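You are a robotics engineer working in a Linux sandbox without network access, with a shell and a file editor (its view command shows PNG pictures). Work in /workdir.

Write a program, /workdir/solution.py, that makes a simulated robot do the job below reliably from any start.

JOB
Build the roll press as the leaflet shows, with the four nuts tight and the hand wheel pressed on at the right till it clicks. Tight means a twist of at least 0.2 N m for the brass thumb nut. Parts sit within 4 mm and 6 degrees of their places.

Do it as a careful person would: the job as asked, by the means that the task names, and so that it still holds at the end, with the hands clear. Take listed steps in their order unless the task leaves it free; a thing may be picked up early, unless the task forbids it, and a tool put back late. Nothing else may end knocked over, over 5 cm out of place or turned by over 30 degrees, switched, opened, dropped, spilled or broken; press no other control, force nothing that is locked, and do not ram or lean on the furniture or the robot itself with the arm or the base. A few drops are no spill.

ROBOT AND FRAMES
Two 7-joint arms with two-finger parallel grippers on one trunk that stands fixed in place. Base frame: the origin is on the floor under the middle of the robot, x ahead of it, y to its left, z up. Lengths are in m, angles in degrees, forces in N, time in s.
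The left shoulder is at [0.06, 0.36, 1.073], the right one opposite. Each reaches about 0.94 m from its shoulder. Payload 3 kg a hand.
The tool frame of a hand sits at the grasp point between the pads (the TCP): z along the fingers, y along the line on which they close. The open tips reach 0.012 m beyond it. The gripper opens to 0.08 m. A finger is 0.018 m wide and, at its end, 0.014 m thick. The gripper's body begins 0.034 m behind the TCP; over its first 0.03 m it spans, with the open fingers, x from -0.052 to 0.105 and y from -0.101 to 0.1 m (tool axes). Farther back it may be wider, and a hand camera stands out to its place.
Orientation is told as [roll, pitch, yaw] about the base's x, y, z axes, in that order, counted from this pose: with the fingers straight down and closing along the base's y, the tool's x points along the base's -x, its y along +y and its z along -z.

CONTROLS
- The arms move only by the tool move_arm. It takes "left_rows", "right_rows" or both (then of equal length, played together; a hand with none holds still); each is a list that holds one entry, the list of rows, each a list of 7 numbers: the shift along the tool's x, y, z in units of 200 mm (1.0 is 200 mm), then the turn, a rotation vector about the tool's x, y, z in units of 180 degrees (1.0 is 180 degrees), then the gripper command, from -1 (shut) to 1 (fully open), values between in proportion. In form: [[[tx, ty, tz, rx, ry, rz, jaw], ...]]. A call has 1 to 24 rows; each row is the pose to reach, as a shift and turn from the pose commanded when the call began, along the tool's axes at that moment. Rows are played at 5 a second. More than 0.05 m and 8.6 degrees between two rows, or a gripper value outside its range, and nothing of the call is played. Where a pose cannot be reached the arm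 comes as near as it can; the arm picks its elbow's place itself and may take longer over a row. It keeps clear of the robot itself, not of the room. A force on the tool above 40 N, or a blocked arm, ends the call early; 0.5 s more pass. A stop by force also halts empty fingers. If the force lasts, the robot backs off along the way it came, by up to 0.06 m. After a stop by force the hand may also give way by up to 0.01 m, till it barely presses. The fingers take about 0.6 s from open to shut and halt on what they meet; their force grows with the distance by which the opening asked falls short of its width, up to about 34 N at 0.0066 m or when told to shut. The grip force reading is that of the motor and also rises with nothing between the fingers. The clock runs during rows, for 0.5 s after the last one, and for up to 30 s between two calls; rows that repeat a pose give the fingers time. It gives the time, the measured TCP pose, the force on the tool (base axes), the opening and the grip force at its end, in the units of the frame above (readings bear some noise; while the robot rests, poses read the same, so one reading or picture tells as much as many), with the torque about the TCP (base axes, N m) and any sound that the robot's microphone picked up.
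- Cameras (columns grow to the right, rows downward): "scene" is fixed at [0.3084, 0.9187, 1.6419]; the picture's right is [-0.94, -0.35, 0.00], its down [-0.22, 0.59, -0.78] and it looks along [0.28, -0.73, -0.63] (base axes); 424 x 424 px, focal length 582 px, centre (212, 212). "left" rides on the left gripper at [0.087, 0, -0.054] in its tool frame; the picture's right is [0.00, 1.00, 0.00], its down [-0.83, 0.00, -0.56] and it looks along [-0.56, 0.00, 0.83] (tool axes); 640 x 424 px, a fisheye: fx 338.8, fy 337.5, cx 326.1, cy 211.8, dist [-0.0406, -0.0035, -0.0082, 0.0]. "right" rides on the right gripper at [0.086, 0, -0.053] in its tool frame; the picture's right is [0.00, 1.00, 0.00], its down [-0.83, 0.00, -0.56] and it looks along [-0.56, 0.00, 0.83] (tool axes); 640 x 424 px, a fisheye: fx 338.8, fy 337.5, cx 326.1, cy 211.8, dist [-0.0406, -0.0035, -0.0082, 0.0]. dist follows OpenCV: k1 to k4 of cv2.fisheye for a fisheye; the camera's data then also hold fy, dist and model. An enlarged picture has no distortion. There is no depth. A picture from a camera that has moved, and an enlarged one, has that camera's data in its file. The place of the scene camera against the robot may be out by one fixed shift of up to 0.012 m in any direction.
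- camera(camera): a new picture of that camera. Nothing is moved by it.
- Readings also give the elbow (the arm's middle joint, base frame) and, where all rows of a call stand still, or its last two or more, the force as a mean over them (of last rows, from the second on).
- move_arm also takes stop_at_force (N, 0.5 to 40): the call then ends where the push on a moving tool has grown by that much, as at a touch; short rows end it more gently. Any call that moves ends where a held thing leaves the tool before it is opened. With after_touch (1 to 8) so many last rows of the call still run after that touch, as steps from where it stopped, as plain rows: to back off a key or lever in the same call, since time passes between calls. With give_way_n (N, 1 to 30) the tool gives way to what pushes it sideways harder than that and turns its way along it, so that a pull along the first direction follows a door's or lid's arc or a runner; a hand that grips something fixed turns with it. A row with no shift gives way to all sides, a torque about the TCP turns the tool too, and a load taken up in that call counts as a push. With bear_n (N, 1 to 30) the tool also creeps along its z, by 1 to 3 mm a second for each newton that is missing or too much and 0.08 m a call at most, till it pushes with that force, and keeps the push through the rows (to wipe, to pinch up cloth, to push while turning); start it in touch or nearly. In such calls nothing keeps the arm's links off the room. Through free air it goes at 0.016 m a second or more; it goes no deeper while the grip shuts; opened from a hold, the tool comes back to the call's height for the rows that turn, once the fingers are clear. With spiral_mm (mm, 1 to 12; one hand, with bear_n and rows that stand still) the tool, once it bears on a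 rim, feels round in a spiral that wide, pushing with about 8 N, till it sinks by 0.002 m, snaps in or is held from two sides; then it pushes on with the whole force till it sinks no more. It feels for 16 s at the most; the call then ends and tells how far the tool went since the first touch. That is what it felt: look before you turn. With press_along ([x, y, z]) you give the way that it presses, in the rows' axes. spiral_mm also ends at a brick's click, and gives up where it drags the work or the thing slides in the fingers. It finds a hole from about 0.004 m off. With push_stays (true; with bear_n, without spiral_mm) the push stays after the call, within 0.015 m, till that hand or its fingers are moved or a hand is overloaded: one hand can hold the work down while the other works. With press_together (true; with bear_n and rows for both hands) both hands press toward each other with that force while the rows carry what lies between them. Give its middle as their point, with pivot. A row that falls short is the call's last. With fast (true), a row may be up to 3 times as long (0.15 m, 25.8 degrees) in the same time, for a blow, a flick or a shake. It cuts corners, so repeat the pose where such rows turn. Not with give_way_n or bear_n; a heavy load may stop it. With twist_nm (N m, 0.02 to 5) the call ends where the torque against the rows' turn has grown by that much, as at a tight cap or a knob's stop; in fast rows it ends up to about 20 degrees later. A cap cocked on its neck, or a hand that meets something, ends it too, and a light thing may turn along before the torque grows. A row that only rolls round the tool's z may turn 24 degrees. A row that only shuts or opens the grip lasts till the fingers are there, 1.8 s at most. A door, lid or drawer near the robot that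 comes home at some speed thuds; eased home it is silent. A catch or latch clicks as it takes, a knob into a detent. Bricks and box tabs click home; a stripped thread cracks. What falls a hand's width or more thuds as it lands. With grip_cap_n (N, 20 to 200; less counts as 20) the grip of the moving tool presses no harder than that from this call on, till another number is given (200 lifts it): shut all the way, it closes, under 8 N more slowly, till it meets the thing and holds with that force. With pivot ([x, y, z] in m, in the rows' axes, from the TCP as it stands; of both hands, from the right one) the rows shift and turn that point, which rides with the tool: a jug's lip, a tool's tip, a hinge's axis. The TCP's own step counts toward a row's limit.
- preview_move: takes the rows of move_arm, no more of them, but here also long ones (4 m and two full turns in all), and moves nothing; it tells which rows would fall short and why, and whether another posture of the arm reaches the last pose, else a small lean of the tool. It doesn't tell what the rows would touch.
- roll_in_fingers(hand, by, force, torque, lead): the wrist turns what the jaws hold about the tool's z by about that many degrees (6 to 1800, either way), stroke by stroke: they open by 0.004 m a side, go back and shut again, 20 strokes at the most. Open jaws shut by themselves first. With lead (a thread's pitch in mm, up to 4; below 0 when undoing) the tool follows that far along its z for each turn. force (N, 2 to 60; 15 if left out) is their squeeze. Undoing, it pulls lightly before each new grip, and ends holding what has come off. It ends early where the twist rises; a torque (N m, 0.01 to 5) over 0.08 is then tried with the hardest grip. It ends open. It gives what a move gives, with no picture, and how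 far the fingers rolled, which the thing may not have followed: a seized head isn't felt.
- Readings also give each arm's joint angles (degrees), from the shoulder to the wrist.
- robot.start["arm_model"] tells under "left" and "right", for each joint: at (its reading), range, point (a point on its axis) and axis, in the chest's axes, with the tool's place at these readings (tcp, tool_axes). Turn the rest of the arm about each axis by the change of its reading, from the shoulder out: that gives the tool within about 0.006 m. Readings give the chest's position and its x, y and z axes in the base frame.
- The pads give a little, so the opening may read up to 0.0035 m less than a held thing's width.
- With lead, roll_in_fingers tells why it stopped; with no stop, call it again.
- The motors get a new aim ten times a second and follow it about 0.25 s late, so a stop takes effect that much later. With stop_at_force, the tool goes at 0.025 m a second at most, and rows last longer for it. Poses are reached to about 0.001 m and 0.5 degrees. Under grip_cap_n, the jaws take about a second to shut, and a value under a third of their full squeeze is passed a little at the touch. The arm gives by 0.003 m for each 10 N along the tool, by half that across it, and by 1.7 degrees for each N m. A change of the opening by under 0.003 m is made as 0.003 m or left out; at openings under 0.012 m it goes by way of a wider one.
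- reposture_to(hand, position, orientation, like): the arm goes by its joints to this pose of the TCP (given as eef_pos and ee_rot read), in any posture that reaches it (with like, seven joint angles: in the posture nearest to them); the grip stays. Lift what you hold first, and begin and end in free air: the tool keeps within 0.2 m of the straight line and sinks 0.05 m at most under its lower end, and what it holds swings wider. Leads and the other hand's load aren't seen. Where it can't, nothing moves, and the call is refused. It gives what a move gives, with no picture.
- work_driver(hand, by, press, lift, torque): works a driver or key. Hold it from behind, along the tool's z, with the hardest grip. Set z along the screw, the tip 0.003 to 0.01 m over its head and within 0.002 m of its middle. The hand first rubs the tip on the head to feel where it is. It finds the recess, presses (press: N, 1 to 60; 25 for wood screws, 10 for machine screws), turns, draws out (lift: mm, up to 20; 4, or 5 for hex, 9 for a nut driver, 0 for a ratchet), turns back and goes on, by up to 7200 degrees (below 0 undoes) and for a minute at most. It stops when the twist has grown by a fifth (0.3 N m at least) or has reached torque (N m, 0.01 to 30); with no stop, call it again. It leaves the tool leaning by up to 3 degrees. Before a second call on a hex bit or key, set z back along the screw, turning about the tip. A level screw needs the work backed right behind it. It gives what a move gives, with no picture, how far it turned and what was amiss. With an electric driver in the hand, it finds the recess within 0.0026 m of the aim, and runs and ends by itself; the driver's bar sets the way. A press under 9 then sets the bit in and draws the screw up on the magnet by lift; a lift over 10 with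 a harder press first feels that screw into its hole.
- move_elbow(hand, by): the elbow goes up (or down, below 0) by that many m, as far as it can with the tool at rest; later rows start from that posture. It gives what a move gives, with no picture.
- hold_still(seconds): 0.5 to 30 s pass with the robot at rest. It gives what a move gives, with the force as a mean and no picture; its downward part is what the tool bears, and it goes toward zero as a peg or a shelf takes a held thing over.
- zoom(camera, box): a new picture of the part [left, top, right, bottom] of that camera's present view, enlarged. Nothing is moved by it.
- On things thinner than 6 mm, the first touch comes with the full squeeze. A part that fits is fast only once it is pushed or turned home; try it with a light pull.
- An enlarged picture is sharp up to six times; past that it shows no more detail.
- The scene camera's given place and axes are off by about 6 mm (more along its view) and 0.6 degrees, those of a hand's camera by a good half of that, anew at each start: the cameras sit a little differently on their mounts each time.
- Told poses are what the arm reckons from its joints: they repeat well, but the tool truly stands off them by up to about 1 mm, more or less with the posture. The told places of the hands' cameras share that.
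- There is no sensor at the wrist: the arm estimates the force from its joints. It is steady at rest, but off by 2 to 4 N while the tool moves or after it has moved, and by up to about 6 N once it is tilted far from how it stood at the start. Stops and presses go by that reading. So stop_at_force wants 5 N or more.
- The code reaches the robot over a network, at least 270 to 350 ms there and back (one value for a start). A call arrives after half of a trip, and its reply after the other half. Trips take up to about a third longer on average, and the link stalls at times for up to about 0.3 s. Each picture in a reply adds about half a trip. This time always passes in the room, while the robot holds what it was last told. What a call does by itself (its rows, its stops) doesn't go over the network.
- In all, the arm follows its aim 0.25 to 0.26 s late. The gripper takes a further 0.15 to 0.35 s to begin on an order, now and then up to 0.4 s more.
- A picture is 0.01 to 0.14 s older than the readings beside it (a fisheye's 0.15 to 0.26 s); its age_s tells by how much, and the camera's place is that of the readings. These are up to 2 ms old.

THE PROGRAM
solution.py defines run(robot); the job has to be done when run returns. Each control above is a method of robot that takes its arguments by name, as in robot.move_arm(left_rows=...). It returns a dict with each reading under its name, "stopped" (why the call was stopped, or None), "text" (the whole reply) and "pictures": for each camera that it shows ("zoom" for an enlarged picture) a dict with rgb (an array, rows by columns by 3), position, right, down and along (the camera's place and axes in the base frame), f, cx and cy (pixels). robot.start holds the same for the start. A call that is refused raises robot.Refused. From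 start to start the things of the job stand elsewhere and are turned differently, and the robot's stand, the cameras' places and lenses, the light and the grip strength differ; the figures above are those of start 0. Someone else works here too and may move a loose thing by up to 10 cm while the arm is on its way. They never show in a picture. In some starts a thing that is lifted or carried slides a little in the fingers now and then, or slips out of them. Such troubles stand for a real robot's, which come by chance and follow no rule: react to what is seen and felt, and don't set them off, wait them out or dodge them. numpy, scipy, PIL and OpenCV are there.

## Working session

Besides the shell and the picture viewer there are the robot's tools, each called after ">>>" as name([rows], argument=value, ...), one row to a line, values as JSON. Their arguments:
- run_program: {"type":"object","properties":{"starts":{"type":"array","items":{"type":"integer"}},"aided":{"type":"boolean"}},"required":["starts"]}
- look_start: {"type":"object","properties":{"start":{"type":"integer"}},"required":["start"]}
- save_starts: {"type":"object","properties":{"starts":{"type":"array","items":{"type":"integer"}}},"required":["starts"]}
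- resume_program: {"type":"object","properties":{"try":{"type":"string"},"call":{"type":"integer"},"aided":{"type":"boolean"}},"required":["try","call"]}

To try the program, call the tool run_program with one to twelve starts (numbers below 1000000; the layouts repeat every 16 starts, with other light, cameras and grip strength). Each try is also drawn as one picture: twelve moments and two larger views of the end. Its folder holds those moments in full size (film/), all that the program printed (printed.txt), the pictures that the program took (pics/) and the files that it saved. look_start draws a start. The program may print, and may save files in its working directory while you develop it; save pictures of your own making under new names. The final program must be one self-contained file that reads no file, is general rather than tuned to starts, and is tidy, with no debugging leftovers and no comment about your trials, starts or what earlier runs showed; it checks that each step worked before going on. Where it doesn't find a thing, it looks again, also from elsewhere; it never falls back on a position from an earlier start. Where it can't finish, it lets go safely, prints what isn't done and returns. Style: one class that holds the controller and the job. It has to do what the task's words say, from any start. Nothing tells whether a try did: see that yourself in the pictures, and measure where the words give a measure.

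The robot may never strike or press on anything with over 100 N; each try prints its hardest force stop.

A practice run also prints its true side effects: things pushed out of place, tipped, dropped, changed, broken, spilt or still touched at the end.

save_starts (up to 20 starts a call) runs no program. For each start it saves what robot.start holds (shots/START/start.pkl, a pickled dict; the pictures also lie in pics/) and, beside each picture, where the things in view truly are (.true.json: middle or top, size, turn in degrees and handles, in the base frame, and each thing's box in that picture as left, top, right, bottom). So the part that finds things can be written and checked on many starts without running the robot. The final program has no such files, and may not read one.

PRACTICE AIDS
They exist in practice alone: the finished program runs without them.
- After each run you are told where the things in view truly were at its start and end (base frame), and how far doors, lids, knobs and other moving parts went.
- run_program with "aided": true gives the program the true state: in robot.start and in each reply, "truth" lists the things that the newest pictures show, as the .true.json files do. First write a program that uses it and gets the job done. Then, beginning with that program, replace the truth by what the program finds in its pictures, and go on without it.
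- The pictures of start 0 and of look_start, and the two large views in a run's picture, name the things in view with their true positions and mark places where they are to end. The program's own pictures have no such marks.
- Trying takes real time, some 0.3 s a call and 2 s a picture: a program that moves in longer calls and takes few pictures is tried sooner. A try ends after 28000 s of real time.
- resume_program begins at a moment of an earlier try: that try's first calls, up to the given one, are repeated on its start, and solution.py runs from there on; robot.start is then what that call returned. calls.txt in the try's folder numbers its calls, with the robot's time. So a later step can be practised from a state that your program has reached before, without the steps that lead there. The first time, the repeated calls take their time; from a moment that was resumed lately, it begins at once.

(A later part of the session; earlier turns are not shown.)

```bash
cd /workdir && wc -l dev/*.py && cat dev/main.py
```

```text
    20 dev/an1.py
    18 dev/an2.py
    36 dev/an3.py
    11 dev/an4.py
   235 dev/arm.py
     3 dev/build.py
    18 dev/chk1.py
    22 dev/data.py
    40 dev/e1.py
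     5 dev/ed.py
    38 dev/ev.py
    34 dev/ev1.py
    28 dev/ev2.py
   324 dev/geo.py
   138 dev/hook.py
   128 dev/kit.py
    13 dev/lay.py
    54 dev/lib0.py
   705 dev/main.py
    12 dev/mk1.py
    10 dev/mont.py
    61 dev/off.py
     9 dev/r_full.py
     9 dev/r_quick.py
    19 dev/r_survey.py
   258 dev/see.py
    26 dev/sm.py
   204 dev/t1.py
  2478 total


# ---------------------------------------------------------------- the job

PITCH_MM = 1.25
TIGHT_NM = 0.32
NUT_DOWN = 120 * MM
FAIR_COST = 75
DETOUR_COST = 30


class Setback(Exception):
    """Something went wrong that another attempt may put right."""


class PressBuilder:
    """Finds the kit, and builds the press from it step by step."""

    def __init__(self, robot):
        self.robot = robot
        self.read = dict(robot.start)
        self.aim = {hand: self.tool(hand) for hand in SIDES}
        self.jaw = {hand: 0.08 for hand in SIDES}
        self.lens = {hand: self.view_of(robot.start["pictures"][hand], np.eye(4)) for hand in SIDES}
        self.mount = {hand: inv(self.tool(hand)) @ self.lens[hand].told for hand in SIDES}
        self.fix = {hand: np.eye(4) for hand in SIDES}
        self.held = {hand: None for hand in SIDES}
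        self.parked = set()
        self.table = 0.75
        self.base = {}
        self.ground = np.full(CELLS.shape[:2], HIDDEN, np.uint8)
        self.bench = np.abs(CELLS[..., 0] - 0.75) < 0.2
        self.cradle = None
        self.wall = np.zeros((0, 3))
        self.loose, self.built, self.shunned = [], [], []

    # ------------------------------------------------------------ moving

    def tool(self, hand):
        axes = Rotation.from_euler("xyz", self.read[hand + "_ee_rot"], degrees=True).as_matrix()
        return pose(self.read[hand + "_eef_pos"], axes) @ DOWN

    def width(self, hand):
        return self.read[hand + "_grip_width"]

    def order(self, hand, control, /, **arguments):
        """Calls a control that moves a hand, and gives its reply."""
        try:
            reply = getattr(self.robot, control)(**arguments)
        except self.robot.Refused as refusal:
            raise Setback(f"{control} was refused: {refusal}") from refusal
        self.read.update(reply)
        self.aim[hand] = self.tool(hand)
        self.parked.discard(hand)
        return reply

    def play(self, hand, path, **options):
        """Plays tool poses as rows. Gives the reason if they ended early."""
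        for first in range(0, len(path), 24):
            piece = path[first:first + 24]
            shifts = [inv(self.aim[hand]) @ tool for tool in piece]
            rows = [[*(shift[:3, 3] / 0.2).tolist(), *(turn_of(shift) / 180).tolist(), self.jaw[hand] / 0.04 - 1]
                    for shift in shifts]
            reply = self.order(hand, "move_arm", **{hand + "_rows": [rows]}, **options)
            miss = inv(piece[-1]) @ self.tool(hand)
            trouble = reply["stopped"] or next((name for name in reply if "out of reach" in name), None)
            if trouble or np.linalg.norm(miss[:3, 3]) > 0.012:
                return trouble or "the arm fell short"
            if np.linalg.norm(miss[:3, 3]) < 3 * MM:
                self.aim[hand] = piece[-1] @ pose(0.3 * miss[:3, 3]) @ turn(0.3 * turn_of(miss))
        return None

    def move(self, hand, tool, step=0.04, settle=0, **options):
        """Goes straight to a tool pose. Gives the reason if it did not get there."""
        path = between(tool_numbers(hand, self.aim[hand]), tool_numbers(hand, tool), step)
        return self.play(hand, [pose_of(numbers) for numbers in path] + [tool] * settle, **options)

    def shift(self, hand, by, **options):
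        return self.move(hand, within_reach(hand, pose(by) @ self.aim[hand], MM), **options)

    def set_jaws(self, hand, opening, rows=2):
        self.jaw[hand] = float(np.clip(opening, 0, 0.08))
        self.play(hand, [self.aim[hand]] * rows)

    def travel(self, hand, goal, settle=3):
        """Goes to a tool pose, with the hand and its load passing over everything on the way."""
        start, end = tool_numbers(hand, self.aim[hand]), tool_numbers(hand, goal)
        track = np.vstack([start, between(start, end, 0.04)])
        opening, points, load = max(self.jaw[hand], self.width(hand)), self.obstacles(hand), self.held[hand]
        for numbers in track:
            bodies = limbs(hand, pose_of(numbers), opening)
            if load:
                bodies.append((KINDS[load.name].shape.solids, pose_of(numbers) @ load.pose))
            rise = max(height_over(bodies, points, 13 * MM), self.table + 15 * MM - lowest(bodies))
            numbers[2] = min(numbers[2] + rise, self.table + 0.4)
        heights = ndimage.maximum_filter1d(track[:, 2], 3)
        track[:, 2] = np.minimum(np.maximum.accumulate(heights), np.maximum.accumulate(heights[::-1])[::-1])
        track = [start, *(tool_numbers(hand, within_reach(hand, pose_of(numbers), 3 * MM)) for numbers in track), end]
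        path = [pose_of(numbers) for a, b in zip(track, track[1:]) for numbers in between(a, b, 0.046)]
        trouble = self.play(hand, path + [goal] * settle)
        if trouble:
            self.shunned.append((hand, goal))
            raise Setback(trouble)

    def untwist(self, hand):
        """Brings the arm back to its plain posture, elbow up, high over the table."""
        at = self.aim[hand][:3, 3]
        bearing = heading(at - SHOULDERS[hand])
        self.order(hand, "reposture_to", hand=hand, position=at.tolist(), orientation=[0.0, 0.0, float(bearing)],
                   like=[-float(bearing), 25.0, 0.0, 95.0, 0.0, 60.0, 0.0])

    def twisted(self, hand):
        angles = self.read[hand + "_joint angles"]
        return abs(angles[2]) > 35 or abs(angles[0]) > 75

    def park(self, hand):
        if hand not in self.parked:
            side = SIDES[hand]
            self.travel(hand, tool_pose([0.6, 0.7 * side, self.table + 0.28], 20 * side), settle=0)
            if self.twisted(hand):
                self.untwist(hand)
            self.parked.add(hand)

    def take_turn(self, hand):
        """Clears the other arm out of the way."""
        self.park("left" if hand == "right" else "right")

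    # ------------------------------------------------------------ seeing

    @staticmethod
    def view_of(picture, fix):
        u, _, v = np.linalg.svd(np.stack([picture["right"], picture["down"], picture["along"]], 1))
        told = pose(picture["position"], u @ v)
        lab = cv2.cvtColor(picture["rgb"].astype(np.float32) / 255, cv2.COLOR_RGB2Lab)
        return Record(rgb=picture["rgb"], lab=lab, edges=edge_maps(lab), told=told, eye=told @ fix,
                      focal=np.array([picture["f"], picture.get("fy", picture["f"])]), dist=picture.get("dist"),
                      centre=np.array([picture["cx"], picture["cy"]]) - 0.5)

    def picture(self, hand, of=None):
        """A picture from a hand's camera, enlarged if it is to be of some points."""
        if of is None:
            picture = self.robot.camera(camera=hand)["pictures"][hand]
        else:
            pixels = to_pixels(self.lens[hand], carry(inv(self.tool(hand) @ self.mount[hand] @ self.fix[hand]), of))
            box_ = [*np.clip(pixels.min(0) - 16, 0, [560, 344]), *np.clip(pixels.max(0) + 16, 80, [640, 424])]
            picture = self.robot.zoom(camera=hand, box=[int(side) for side in box_])["pictures"]["zoom"]
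        view = self.view_of(picture, self.fix[hand])
        view.hand, view.tool, view.opening = hand, view.told @ inv(self.mount[hand]), self.width(hand)
        return view

    def press(self, hand):
        """The base and the parts on it, as shapes with their poses."""
        if hand not in self.base:
            return []
        return [(BASE, self.base[hand])] + [(KINDS[name].shape, self.base[hand] @ goal) for name, goal in self.built]

    def covers(self, view):
        return [(gripper_cover(view.opening), view.tool), *self.press(view.hand)]

    def obstacles(self, hand, but=None):
        """Points on everything that stands on the table."""
        if hand not in self.base:
            return np.zeros((0, 3))
        things = [(name, self.base[hand] @ goal) for name, goal in self.built]
        things += [(part.name, part.pose) for part in self.loose if part is not but]
        things += [("cradle", self.cradle)] * (self.cradle is not None)
        return np.vstack([carry(self.base[hand], BASE_POINTS), self.wall,
                          *(carry(frame, KINDS[name].points) for name, frame in things)])

    def labels_of(self, view):
        """What a picture shows of the table, with the cradle marked."""
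        labels = label_table(view, self.table, self.covers(view), self.bench)
        cradle = find_cradle(view, labels, self.table, self.covers(view), self.bench)
        if cradle is not None:
            self.cradle = cradle
        if self.cradle is not None:
            plate = swell(hides(KINDS["cradle"].shape, self.cradle, view.eye[:3, 3], self.table), 3)
            labels[plate & (labels == GOLD)] = YELLOW
        return labels

    def note_parts(self, view, around=None):
        """Brings the list of loose parts up to date from a picture, everywhere or only around a point."""
        labels = self.labels_of(view)
        self.ground = np.where(labels == HIDDEN, self.ground, labels)
        bounds = self.bench & (labels != HIDDEN)
        if around is not None:
            bounds &= np.linalg.norm(CELLS - around[:2], axis=-1) < 0.13
        slots = [] if self.cradle is None else [lying("short roll", 0, self.cradle @ pose(slot), 1) for slot in SLOTS]
        slots = [slot for slot in slots if not any(overlap(slot, part) for part in self.loose if "roll" in part.name)]
        cells = {part: hides(KINDS[part.name].shape, part.pose, view.eye[:3, 3], self.table)
                 for part in self.loose + slots}
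        hints = [part for part in cells if bounds[cells[part]].sum() > 0.5 * cells[part].sum()]
        found = find_parts(view, labels, self.table, self.covers(view), bounds, hints)
        for old in list(self.loose):
            old.fresh = False
            rivals = [part for part in found if overlap(part, old)]
            closer = around is not None or np.linalg.norm((view.eye - old.pose)[:3, 3]) < 1.15 * old.range
            bare = np.isin(labels[cells[old]], (PLAIN, YELLOW)).sum() > 0.85 * cells[old].sum()
            if rivals and not closer and old.proof > max(part.proof for part in rivals) - 0.15:
                found = [part for part in found if part not in rivals]
            elif rivals or (bare and closer):
                self.loose.remove(old)
        for part in found:
            part.fresh, part.cells = True, None
        self.loose += found

    def look_over(self, hand, spot, yaw=None, height=0.21):
        """Looks at the table around a spot, from well above it."""
        yaw = heading(spot - SHOULDERS[hand]) if yaw is None else yaw
        at = np.array([*spot[:2], self.table + height]) - 0.04 * turn(yaw * Z)[:3, 0]
        self.take_turn(hand)
        self.jaw[hand] = 0.08
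        self.travel(hand, within_reach(hand, tool_pose(at, yaw), 0.02))
        self.note_parts(self.picture(hand))

    def survey_views(self):
        for hand, side in SIDES.items():
            self.take_turn(hand)
            for y in (0.47, 0.12):
                self.travel(hand, within_reach(hand, tool_pose([0.74, side * y + 0.03, self.table + 0.33], -90 * side,
                                                               (20 * side, 0)), 0.02))
                yield self.picture(hand)

    def survey(self):
        """Finds the base, sets both cameras right on it, and maps the table."""
        views = list(self.survey_views())
        blue = np.zeros(CELLS.shape[:2], bool)
        for view in views:
            blue |= label_table(view, self.table + BASE_HEIGHT, self.covers(view), self.bench) == BLUE
        blobs = patches(blue & (np.abs(CELLS[..., 0] - 0.75) < 0.2), 10000)
        if not blobs:
            raise Setback("the base is not to be seen")
        middle, _, _ = cv2.minAreaRect(CELLS[max(blobs, key=np.sum)].astype(np.float32))
        guess = pose([*middle, self.table + BASE_HEIGHT])
        for hand in reversed(SIDES):
            guess = self.base[hand] = self.calibrate(hand, guess)
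        self.table = np.mean([base[2, 3] for base in self.base.values()]) - BASE_HEIGHT
        for view in views:
            view.eye = view.told @ self.fix[view.hand]
        self.map_table(views)

    def map_table(self, views):
        labelled = [label_table(view, self.table, self.covers(view), self.bench) for view in views]
        self.bench, self.wall = map_bench(labelled, self.table, self.base["left"][:3, 3])
        for view in views:
            self.labels_of(view)
        for view in views:
            self.note_parts(view)

    def calibrate(self, hand, guess):
        """Fits the base, and how the camera sits on the hand, to views from several sides."""
        terms = []
        self.take_turn(hand)
        for tool in viewpoints(hand, guess):
            self.travel(hand, tool)
            view = self.picture(hand, carry(guess, BASE_POINTS))
            terms.append((view, BASE, lambda n, told=view.told: inv(told @ nudge(n[:6])) @ slide(guess, n[6:]),
                          [(gripper_cover(view.opening), inv(self.mount[hand]))]))
        numbers, hits = fit_edges(terms, [4, 4, 6, 0.5, 0.5, 0.5, 30, 30, 30, 10],
                                  [20, 16, 12, 10, 8, 6, 4, 3, 2, 1.5, 1, 1])
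        if min(found.mean() for found in hits) < 0.4:
            raise Setback("the base does not look as it should")
        self.fix[hand] = nudge(numbers[:6])
        return slide(guess, numbers[6:])

    def search(self, name):
        """Looks over the whole table from low down, until a part of this kind shows."""
        middle = self.base["left"][:3, 3]
        for x, y, yaw in itertools.product((0.66, 0.88), (0.17, -0.17, 0.4, -0.4, 0.6, -0.6), (None, 80)):
            spot = np.array([x, middle[1] + y, 0])
            hand = self.nearer_hand(spot)
            if self.bench[tuple(cell_of(spot))]:
                self.look_over(hand, spot, yaw and -SIDES[hand] * yaw)
            if any(part.name == name for part in self.loose):
                return
        raise Setback(f"no {name} is to be seen")

    @staticmethod
    def nearer_hand(spot):
        return "left" if spot[1] > 0 else "right"

    # ------------------------------------------------------------ planning

    def shun(self, hand, tools):
        """A cost for tool poses like those that have gone wrong before."""
        cost = np.zeros(tools.shape[:-2])
        for tried, tool in self.shunned:
            if tried == hand:
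                cost += 60 * ((np.linalg.norm(tools[..., :3, 3] - tool[:3, 3], axis=-1) < 0.16)
< truncated lines 320-453 >
...er(None, (self.cornered_station(hand, part) for hand in hands))
                best = self.plan_detour(part, list(cornered), targets, best.cost if best else np.inf) or best
            if best:
                break
        return best

    def plan_detour(self, part, sources, targets, ceiling):
        """The best move that sets a part down again where, or as, it is easier to take on."""
        kind, options, best = KINDS[part.name], [], None
        for frame, tipped in self.free_poses(part):
            stations = {hand: self.table_station(hand, part.name, frame, part) for hand in SIDES}
            onward = [(stations[target.hand], target) for _, target in targets]
            better = tipped < tipping(kind, part.pose) - 1 or np.linalg.norm((frame - part.pose)[:2, 3]) > 0.15
            stranded = 400 + 2 * tipped if better else np.inf
            bound = DETOUR_COST + min(stranded, *(grip_bounds(*pair).min() for pair in onward))
            for source in sources:
                station = stations[source.hand] if source.kind is kind else self.table_station(
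                    source.hand, part.name, frame, part, source.kind.grips[0])
                options.append((bound + grip_bounds(source, station).min(), source, station, onward, stranded))
        for bound, source, station, onward, stranded in sorted(options, key=lambda option: option[0])[:25]:
            move = cheapest_move(source, station, ceiling) if bound < ceiling else None
            if move:
                later = [cheapest_move(*pair, ceiling - move.cost) for pair in onward]
                move.cost += DETOUR_COST + min([stranded] + [second.cost for second in later if second])
                if move.cost < ceiling:
                    best, ceiling, move.part, move.goal = move, move.cost, part, None
        return best

    # ------------------------------------------------------------ handling

    def approach(self, name, goals):
        """Brings a hand over a part that it has just seen there, and gives the move planned for it."""
        for _ in range(10):
            if not any(part.name == name for part in self.loose):
                self.search(name)
            move = self.plan(name, goals)
            if not move:
                self.loose = [part for part in self.loose if part.name != name]
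                raise Setback(f"no way to take the {name}")
            hand, planned = move.hand, move.part.pose
            self.take_turn(hand)
            self.jaw[hand] = move.grip.opening
            self.travel(hand, pose(APPROACH * Z) @ move.pick.tool)
            self.note_parts(self.picture(hand), planned[:3, 3])
            seen = [part for part in self.loose if part.name == name and part.fresh]
            for part in seen:
                change = inv(planned) @ nearest(part.pose @ KINDS[name].same, planned)
                if np.linalg.norm(change[:3, 3]) < 4 * MM and np.linalg.norm(turn_of(change)) < 5:
                    move.part = part
                    move.pick.tool = within_reach(hand, planned @ change @ inv(planned) @ move.pick.tool, MM)
                    return move
            if move.part in self.loose:
                self.loose.remove(move.part)
                self.shunned.append((hand, move.pick.tool))
            if not seen:
                self.look_over(hand, planned[:3, 3])
        raise Setback(f"the {name} is never where it was seen")

    def pick_up(self, move):
        hand, part, tool = move.hand, move.part, move.pick.tool
        trouble = self.move(hand, pose(0.6 * APPROACH * Z) @ tool) or self.move(hand, tool, stop_at_force=8)
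        if np.linalg.norm((self.tool(hand) - tool)[:3, 3]) < 4 * MM:
            self.set_jaws(hand, 0)
            trouble = abs(self.width(hand) - move.grip.width + MM) > 3 * MM and "the grip is not on the part"
        if trouble:
            self.set_jaws(hand, move.grip.opening)
            self.shift(hand, APPROACH * Z)
            self.shunned.append((hand, tool))
            raise Setback(trouble)
        self.loose.remove(part)
        self.held[hand] = Record(name=part.name, grip=move.grip, pose=inv(move.grip.tool))
        trouble = self.shift(hand, 0.025 * Z, step=0.013)
        if trouble:
            raise Setback(trouble)

    def has_slipped(self, hand):
        return abs(self.width(hand) - self.held[hand].grip.width) > 5 * MM

    def check_hold(self, hand):
        """Finds how the part sits in the fingers. Gives that grip, or None if the picture does not tell."""
        load, view = self.held[hand], self.picture(hand)
        if self.has_slipped(hand):
            raise Setback(f"the {load.name} has slipped out")
        camera, best = inv(view.eye) @ view.tool, (0.0, load.pose)
        for start in ([0, 0, 0], [0, 6, 0], [0, 12, 0], [6, 3, 0], [-6, 3, 0], [0, 3, 14], [0, 3, -14]):
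            rough = nudge([start[0], 0, start[1], 0, start[2], 0]) @ load.pose
            term = (view, KINDS[load.name].shape, lambda numbers: camera @ nudge(numbers) @ rough,
                    in_camera(view, self.covers(view)))
            numbers, (hits,) = fit_edges([term], [5, 0.5, 5, 0.5, 8, 0.5], [5, 4, 3, 2, 1.5, 1, 1])
            best = max(best, (hits.mean(), nudge(numbers) @ rough), key=lambda entry: entry[0])
            if best[0] > 0.75:
                break
        load.share = best[0]
        if best[0] < 0.45:
            return None
        load.pose = best[1]
        return Record(**{**vars(load.grip), "tool": inv(load.pose)})

    def let_go(self, hand, way):
        """Opens the fingers and draws them away."""
        load, self.held[hand] = self.held[hand], None
        self.set_jaws(hand, load.grip.opening, rows=3)
        trouble = self.shift(hand, way, settle=3)
        if trouble:
            raise Setback(trouble)

    def set_down(self, hand, place):
        """Lowers the held part until it meets the table, and lets go of it."""
        load = self.held[hand]
        self.travel(hand, within_reach(hand, pose(0.03 * Z) @ place.tool, 2 * MM))
        self.check_hold(hand)
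        tool = nearest(place.frame @ KINDS[load.name].same @ inv(load.pose), self.aim[hand])
        self.move(hand, within_reach(hand, pose(-MM * Z) @ tool, MM), settle=2, stop_at_force=10)
        self.loose.append(lying(load.name, *resting(KINDS[load.name], place.frame)))
        self.let_go(hand, APPROACH * Z)
        self.note_parts(self.picture(hand), place.frame[:3, 3])

    def feel_in(self, hand, goal):
        """Leads the held part onto the press, trying a little to each side where it butts. Gives how far it went."""
        name = self.held[hand].name
        way, length, least = self.way_in(hand, name, goal)
        left = length
        for x, y in ((0, 0), (0, 0), (0, 1.6), (0, -1.6), (1.4, 0.8), (-1.4, -0.8), (1.4, -0.8), (-1.4, 0.8)):
            hold = self.check_hold(hand)
            place = hold and self.press_station(hand, name, goal, hold).close_to(self.aim[hand])
            if not place or not np.isfinite(place.cost):
                raise Setback(f"the {name} has slid too far in the fingers")
            seated, short = pose((length - least) * way) @ place.tool, place.detail
            if name == "wheel":
                trouble = self.move(hand, pose(-(length + 3 * MM) * way) @ seated, step=0.02, settle=2)
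                if not trouble and self.press_home(hand, way):
                    return length
            else:
                seated = pose([x * MM, y * MM, 0]) @ seated
                end = pose((1.5 * MM * (short == 0) - short) * way) @ seated
                trouble = (self.move(hand, pose(-(left + 6 * MM) * way) @ seated, step=0.02)
                           or self.move(hand, end, stop_at_force=9))
                if self.has_slipped(hand):
                    raise Setback(f"the {name} has slipped out")
                if not trouble or (end - self.tool(hand))[:3, 3] @ way < 4.5 * MM:
                    return length - short
                left = (seated - self.tool(hand))[:3, 3] @ way
            self.shift(hand, -((seated - self.tool(hand))[:3, 3] @ -way + left + 8 * MM) * way, settle=3)
        raise Setback(f"the {name} does not go on")

    def put_on(self, move):
        hand, goal, name = move.hand, move.goal, move.part.name
        way, _, least = self.way_in(hand, name, goal)
        self.travel(hand, pose(-(least + STAND_OFF) * way) @ move.place.tool)
        depth = self.feel_in(hand, goal)
        self.let_go(hand, -(max(depth, 0.02) + 0.03) * way)
        if self.shortfall(hand, name, goal) > 4 * MM:
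            raise Setback(f"the {name} is not at its place")
        self.built.append((name, goal))

    def press_home(self, hand, way):
        """Feels the wheel onto the stub and pushes it home. Tells whether it clicked."""
        rows = [[0.0] * 6 + [-1.0]] * 5
        reply = self.order(hand, "move_arm", **{hand + "_rows": [rows]}, bear_n=26, spiral_mm=4,
                           press_along=(self.aim[hand][:3, :3].T @ way).tolist())
        return "snap" in str(reply.get("heard"))

    def seen_at(self, view, name, goal):
        """How well a picture bears a part out on its way onto the press, and how far short of its place it is."""
        way, length, _ = self.way_in(view.hand, name, goal)
        covers, best = in_camera(view, self.covers(view)), (0.0, 0.0)
        for short in np.arange(-MM, length + 5 * MM, 5 * MM):
            frame = pose(-short * way) @ self.base[view.hand] @ goal
            term = view, KINDS[name].shape, lambda numbers: inv(view.eye) @ slide(frame, numbers), covers
            numbers, (hits,) = fit_edges([term], [1.5, 1.5 + 1.5 * abs(way[1]), 1.5 + 1.5 * abs(way[2]), 1],
                                         [3, 2, 1.5, 1, 1])
            best = max(best, (hits.sum() / max(len(hits), 40), short - numbers[:3] @ way * MM))
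            if best[0] > 0.85:
                break
        return best

    def shortfall(self, hand, name, goal):
        """How far short of its place on the press a part sits; inf if it is not to be seen from any side."""
        points = carry(self.base[hand] @ goal, KINDS[name].points)
        best = self.seen_at(self.picture(hand, points), name, goal)
        for tool in viewpoints(hand, self.base[hand])[1:4]:
            if best[0] < 0.8:
                self.travel(hand, tool)
                view = self.picture(hand, np.vstack([points, carry(self.base[hand], POST_POINTS)]))
                best = max(best, self.seen_at(view, name, goal))
        return best[1] if best[0] > 0.6 else np.inf

    def spin_nut(self, hand, goal, degrees):
        """Turns a nut on its post until the twist rises or the turn is done. Tells whether the twist rose."""
        at = (self.base[hand] @ goal)[:3, 3] + 5 * MM * Z
        bearing = heading(at - SHOULDERS[hand])
        tools = [tool_pose(at, bearing - 45 * SIDES[hand], -lean * turn(bearing * Z)[:2, 1]) for lean in range(12)]
        tool = next((tool for tool in tools if spare_reach(hand, tool) > 6 * MM), tools[-1])
        self.take_turn(hand)
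        self.jaw[hand] = 0.04
        self.travel(hand, within_reach(hand, pose(0.035 * Z) @ tool, 3 * MM), settle=0)
        stop, left = self.move(hand, tool, stop_at_force=8), abs(degrees)
        while not stop and left > 30:
            sign = float(np.sign(degrees))
            reply = self.order(hand, "roll_in_fingers", hand=hand, by=sign * min(left, 1800), lead=sign * PITCH_MM,
                               torque=TIGHT_NM if sign > 0 else 2 * TIGHT_NM)
            stop, left = reply["stopped"], left - max(abs(reply.get("fingers rolled", 0)), 100)
        self.set_jaws(hand, 0.04)
        self.shift(hand, 0.05 * Z, settle=3)
        return "twist" in (stop or "")

    def tighten(self, goal):
        """Screws a nut down that sits on its post."""
        hand = self.nearer_hand((self.base["left"] @ goal)[:3, 3])
        tight, down = self.spin_nut(hand, goal, 4000), pose([*goal[:2, 3], NUT_DOWN])
        self.built = [entry for entry in self.built if entry[1] is not goal]
        seated = tight and self.shortfall(hand, "nut", down) < 2 * MM
        self.built.append(("nut", down if seated else goal))
        if tight and not seated:
            self.spin_nut(hand, goal, -400)
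        if not seated:
            raise Setback("the nut does not come tight on its spring")

    def recover(self):
        """Frees both hands after a setback."""
        for hand, load in self.held.items():
            if load and self.has_slipped(hand):
                self.held[hand] = None
                self.set_jaws(hand, 0.08, rows=4)
                self.look_over(hand, self.tool(hand)[:3, 3])
            elif load:
                self.put_aside(hand)

    def put_aside(self, hand):
        """Sets the held part down on the table, whichever way that is possible."""
        load = self.held[hand]
        hold = Record(**{**vars(load.grip), "tool": inv(load.pose)})
        places = [(self.table_station(hand, load.name, frame, None, hold).best(0), tipped)
                  for frame, tipped in self.free_poses(Record(name=load.name, rest=1))]
        place, _ = min(places, key=lambda entry: entry[0].cost + entry[1], default=(Record(cost=np.inf), 0))
        if not np.isfinite(place.cost):
            raise Setback(f"there is no place to set the {load.name} down")
        self.set_down(hand, place)

    def persist(self, action, *arguments):
        """Carries an action out, with several attempts."""
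        for left in reversed(range(5)):
            try:
                self.recover()
                return action(*arguments)
            except Setback as setback:
                self.tell(f"setback: {setback}")
                if not left:
                    raise

    def tell(self, text):
        print(text)

    def fit_one(self, name, goals):
        """Puts a part on at one of the goals, and gives that goal."""
        for _ in range(5):
            move = self.approach(name, goals)
            self.pick_up(move)
            if move.goal is not None:
                self.put_on(move)
                return move.goal
            self.set_down(move.hand, move.place)
        raise Setback(f"no way to bring the {name} to the press")

    def do_step(self, step):
        name, goals = step[0][0], [goal for _, goal in step]
        while goals:
            done = self.persist(self.fit_one, name, goals)
            goals = [goal for goal in goals if goal is not done]
            if name == "nut":
                self.persist(self.tighten, done)

    def build(self):
        left = steps()
        try:
            self.persist(self.survey)
            while left:
                self.do_step(left[0])
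                left.pop(0)
        except Setback as setback:
            print(f"Not done: {', '.join(step[0][0] for step in left)} ({setback}).")
        for hand in SIDES:
            self.park(hand)
```

```bash
cd /workdir && sed -n 312,460p dev/main.py
```

```text
        return Station(hand, kind, frame, extra, check)

    def cornered_station(self, hand, part):
        """The best way to take a part that no plain grip reaches well: off its middle, or with the open hand
        askew, so that the fingers turn the part into line as they close."""
        kind, points = KINDS[part.name], self.obstacles(hand)
        points = points[np.linalg.norm(points[:, :2] - part.pose[:2, 3], axis=1) < 0.35]
        tools = part.pose @ kind.tools
        leaning = 1e5 * (1 + tools[..., 2, 2]) + [[hold.cost] for hold in kind.grips]
        number, way = np.unravel_index(leaning.argmin(), leaning.shape)
        plain, top, round_ = kind.grips[number], tools[number, way], kind.rests[part.rest][1] == 1

        def attempt(numbers, flip):
            along, lift, roll, pitch, yaw, play = numbers
            in_line = top @ turn(flip * Z) @ nudge([along, 0, -lift, 0, pitch, 0])
            hold = grip(inv(part.pose) @ in_line, plain.width / MM, 0, play)
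            tool = slide(in_line, [0, 0, 0, yaw]) @ turn(roll * X)
            bodies = limbs(hand, tool, hold.opening)
            lack = max(3 * MM - spare_reach(hand, tool), 0) + max(self.table + 2 * MM - lowest(bodies), 0)
            cost = (awkwardness(hand, tool) + self.shun(hand, tool) + 50 * lack / MM
                    + np.abs(numbers) @ [1, 3, 1.2, 0, 0.6 * (not round_), 0.2])
            if lack > 20 * MM:
                return Record(cost=cost + 1000, room=-1)
            room = clearances(bodies, points, Z, np.linspace(0, APPROACH, 4)).min()
            return Record(cost=cost + 2 * crowding(room), room=room if lack < MM else -1, tool=tool, hold=hold)

        end = np.clip(carry(inv(top) @ part.pose, kind.points)[:, 0].max() / MM - 5, 0, 33) * (not round_) + 2
        swing = 90 if round_ else 35
        bounds = [(-end, end), (0, 8), (-24, 24), (-45, 45), (-swing, swing), (4, 20)]
        pick = Record(cost=np.inf, room=-1)
        for count, flip in enumerate([0, 180] * 2):
            if count < 2 or pick.room < 3 * MM:
                found = optimize.differential_evolution(lambda numbers: attempt(numbers, flip).cost, bounds, popsize=9,
                                                        maxiter=45, seed=count, polish=False)
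                pick = min(pick, attempt(found.x, flip), key=lambda entry: entry.cost)
        if pick.room < GRAZE:
            return None
        return Record(hand=hand, kind=one_grip(part.name, pick.hold), least=np.array([pick.cost]),
                      best=lambda _: pick)

    def way_in(self, hand, name, goal):
        """The direction in which a part goes on, how far it goes once it has met the press, and the least
        part of that over which the hand has to lead it."""
        if name == "wheel":
            return self.base[hand][:3, 1], 16.5 * MM, 16.5 * MM
        length = POST_TIP - carry(goal, KINDS[name].points)[:, 2].min()
        return -Z, length, length if "roll" in name else min(length, 20 * MM)

    def lead(self, hand, name, goal, hold, tool, points):
        """How far short of a part's place the hand has to let go, and the cost of doing it so."""
        way, length, least = self.way_in(hand, name, goal)
        start = pose(-(length + STAND_OFF) * way) @ tool
        lengths = STAND_OFF + np.linspace(0, length, int(length / (3 * MM)) + 2)
        room = clearances(limbs(hand, start, hold.opening), points, way, lengths)
        spare = np.minimum.accumulate(spare_reach(hand, start + np.multiply.outer(lengths, pose(way) - np.eye(4))))
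        room = np.minimum.accumulate(np.where(spare > MM, room, -1))
        last = max(np.searchsorted(lengths, STAND_OFF + least - 1e-6), np.sum(room > 3 * MM) - 1)
        short = lengths[-1] - lengths[last]
        if room[last] < GRAZE or lowest(limbs(hand, pose(-short * way) @ tool, hold.opening)) < self.table + 10 * MM:
            return np.inf, short
        return crowding(room[last] + MM) + 0.2 * short / MM + 2 * max(10 - spare[last] / MM, 0), short

    def press_station(self, hand, name, goal, hold=None):
        """The ways of holding a part to put it on the press."""
        way, length, least = self.way_in(hand, name, goal)
        points, frame = self.obstacles(hand), self.base[hand] @ goal
        early = pose(-(length - least) * way)

        def extra(_, tools):
            return np.where(np.isfinite(strain(hand, pose(-(least + STAND_OFF) * way) @ tools)),
                            self.shun(hand, tools), np.inf)

        return Station(hand, one_grip(name, hold), early @ frame, extra,
                       lambda hold, tool: self.lead(hand, name, goal, hold, inv(early) @ tool, points))

    def free_poses(self, part):
        """Poses at which a part could be set down, each with how far it is tipped from upright."""
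        kind, middle = KINDS[part.name], self.base["left"][:3, 3]
        bare = (self.ground == PLAIN) & ~swell(~self.bench, 15)
        points = self.obstacles("left", part)
        cells = cell_of(points[points[:, 2] < self.table + 0.05])
        bare[tuple(np.clip(cells, 0, np.array(bare.shape) - 1).T)] = False
        room = ndimage.distance_transform_edt(bare) * CELL
        worth = np.minimum(room, 0.06) - 0.12 * np.linalg.norm(CELLS - [0.63, 0.3 * middle[1]], axis=-1)
        for _ in range(6):
            spot = CELLS[np.unravel_index(worth.argmax(), worth.shape)]
            worth[np.linalg.norm(CELLS - spot, axis=-1) < 0.06] = -1
            for rest, period in kind.rests:
                tipped = tipping(kind, rest)
                for yaw in range(0, period, 30) if part.rest or not tipped else ():
                    frame = pose([*spot, self.table]) @ turn(yaw * Z) @ rest
                    if room[tuple(cell_of(carry(frame, kind.points)).T)].min() > 12 * MM:
                        yield frame, tipped

    def plan(self, name, goals):
        """The next move toward filling one of the goals: onto the press, or else to a better place on the table."""
        parts = [part for part in self.loose if part.name == name]
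        targets = [(goal, self.press_station(hand, name, goal)) for goal in goals for hand in SIDES]
        sources = {part: [self.table_station(hand, name, part.pose, part) for hand in SIDES] for part in parts}
        options = [(grip_bounds(source, target).min(), part, source, goal, target) for part in parts
                   for source in sources[part] for goal, target in targets if source.hand == target.hand]
        best = None
        for _, part, source, goal, target in sorted(options, key=lambda option: option[0]):
            move = cheapest_move(source, target, best.cost if best else np.inf)
            if move:
                best, move.part, move.goal = move, part, goal
        for part in [best.part] if best else parts:
            if not best or best.cost > FAIR_COST:
                best = self.plan_detour(part, sources[part], targets, best.cost if best else np.inf) or best
            if not best or best.cost > 2 * FAIR_COST:
                hands = [hand for hand in SIDES if np.linalg.norm(part.pose[:3, 3] - SHOULDERS[hand]) < 0.99]
                cornered = filter(None, (self.cornered_station(hand, part) for hand in hands))
                best = self.plan_detour(part, list(cornered), targets, best.cost if best else np.inf) or best
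            if best:
                break
        return best

    def plan_detour(self, part, sources, targets, ceiling):
        """The best move that sets a part down again where, or as, it is easier to take on."""
        kind, options, best = KINDS[part.name], [], None
        for frame, tipped in self.free_poses(part):
            stations = {hand: self.table_station(hand, part.name, frame, part) for hand in SIDES}
            onward = [(stations[target.hand], target) for _, target in targets]
            better = tipped < tipping(kind, part.pose) - 1 or np.linalg.norm((frame - part.pose)[:2, 3]) > 0.15
            stranded = 400 + 2 * tipped if better else np.inf
            bound = DETOUR_COST + min(stranded, *(grip_bounds(*pair).min() for pair in onward))
            for source in sources:
                station = stations[source.hand] if source.kind is kind else self.table_station(
                    source.hand, part.name, frame, part, source.kind.grips[0])
                options.append((bound + grip_bounds(source, station).min(), source, station, onward, stranded))
        for bound, source, station, onward, stranded in sorted(options, key=lambda option: option[0])[:25]:
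            move = cheapest_move(source, station, ceiling) if bound < ceiling else None
            if move:
                later = [cheapest_move(*pair, ceiling - move.cost) for pair in onward]
                move.cost += DETOUR_COST + min([stranded] + [second.cost for second in later if second])
                if move.cost < ceiling:
                    best, ceiling, move.part, move.goal = move, move.cost, part, None
        return best

    # ------------------------------------------------------------ handling

    def approach(self, name, goals):
        """Brings a hand over a part that it has just seen there, and gives the move planned for it."""
        for _ in range(10):
            if not any(part.name == name for part in self.loose):
                self.search(name)
            move = self.plan(name, goals)
            if not move:
                self.loose = [part for part in self.loose if part.name != name]
```

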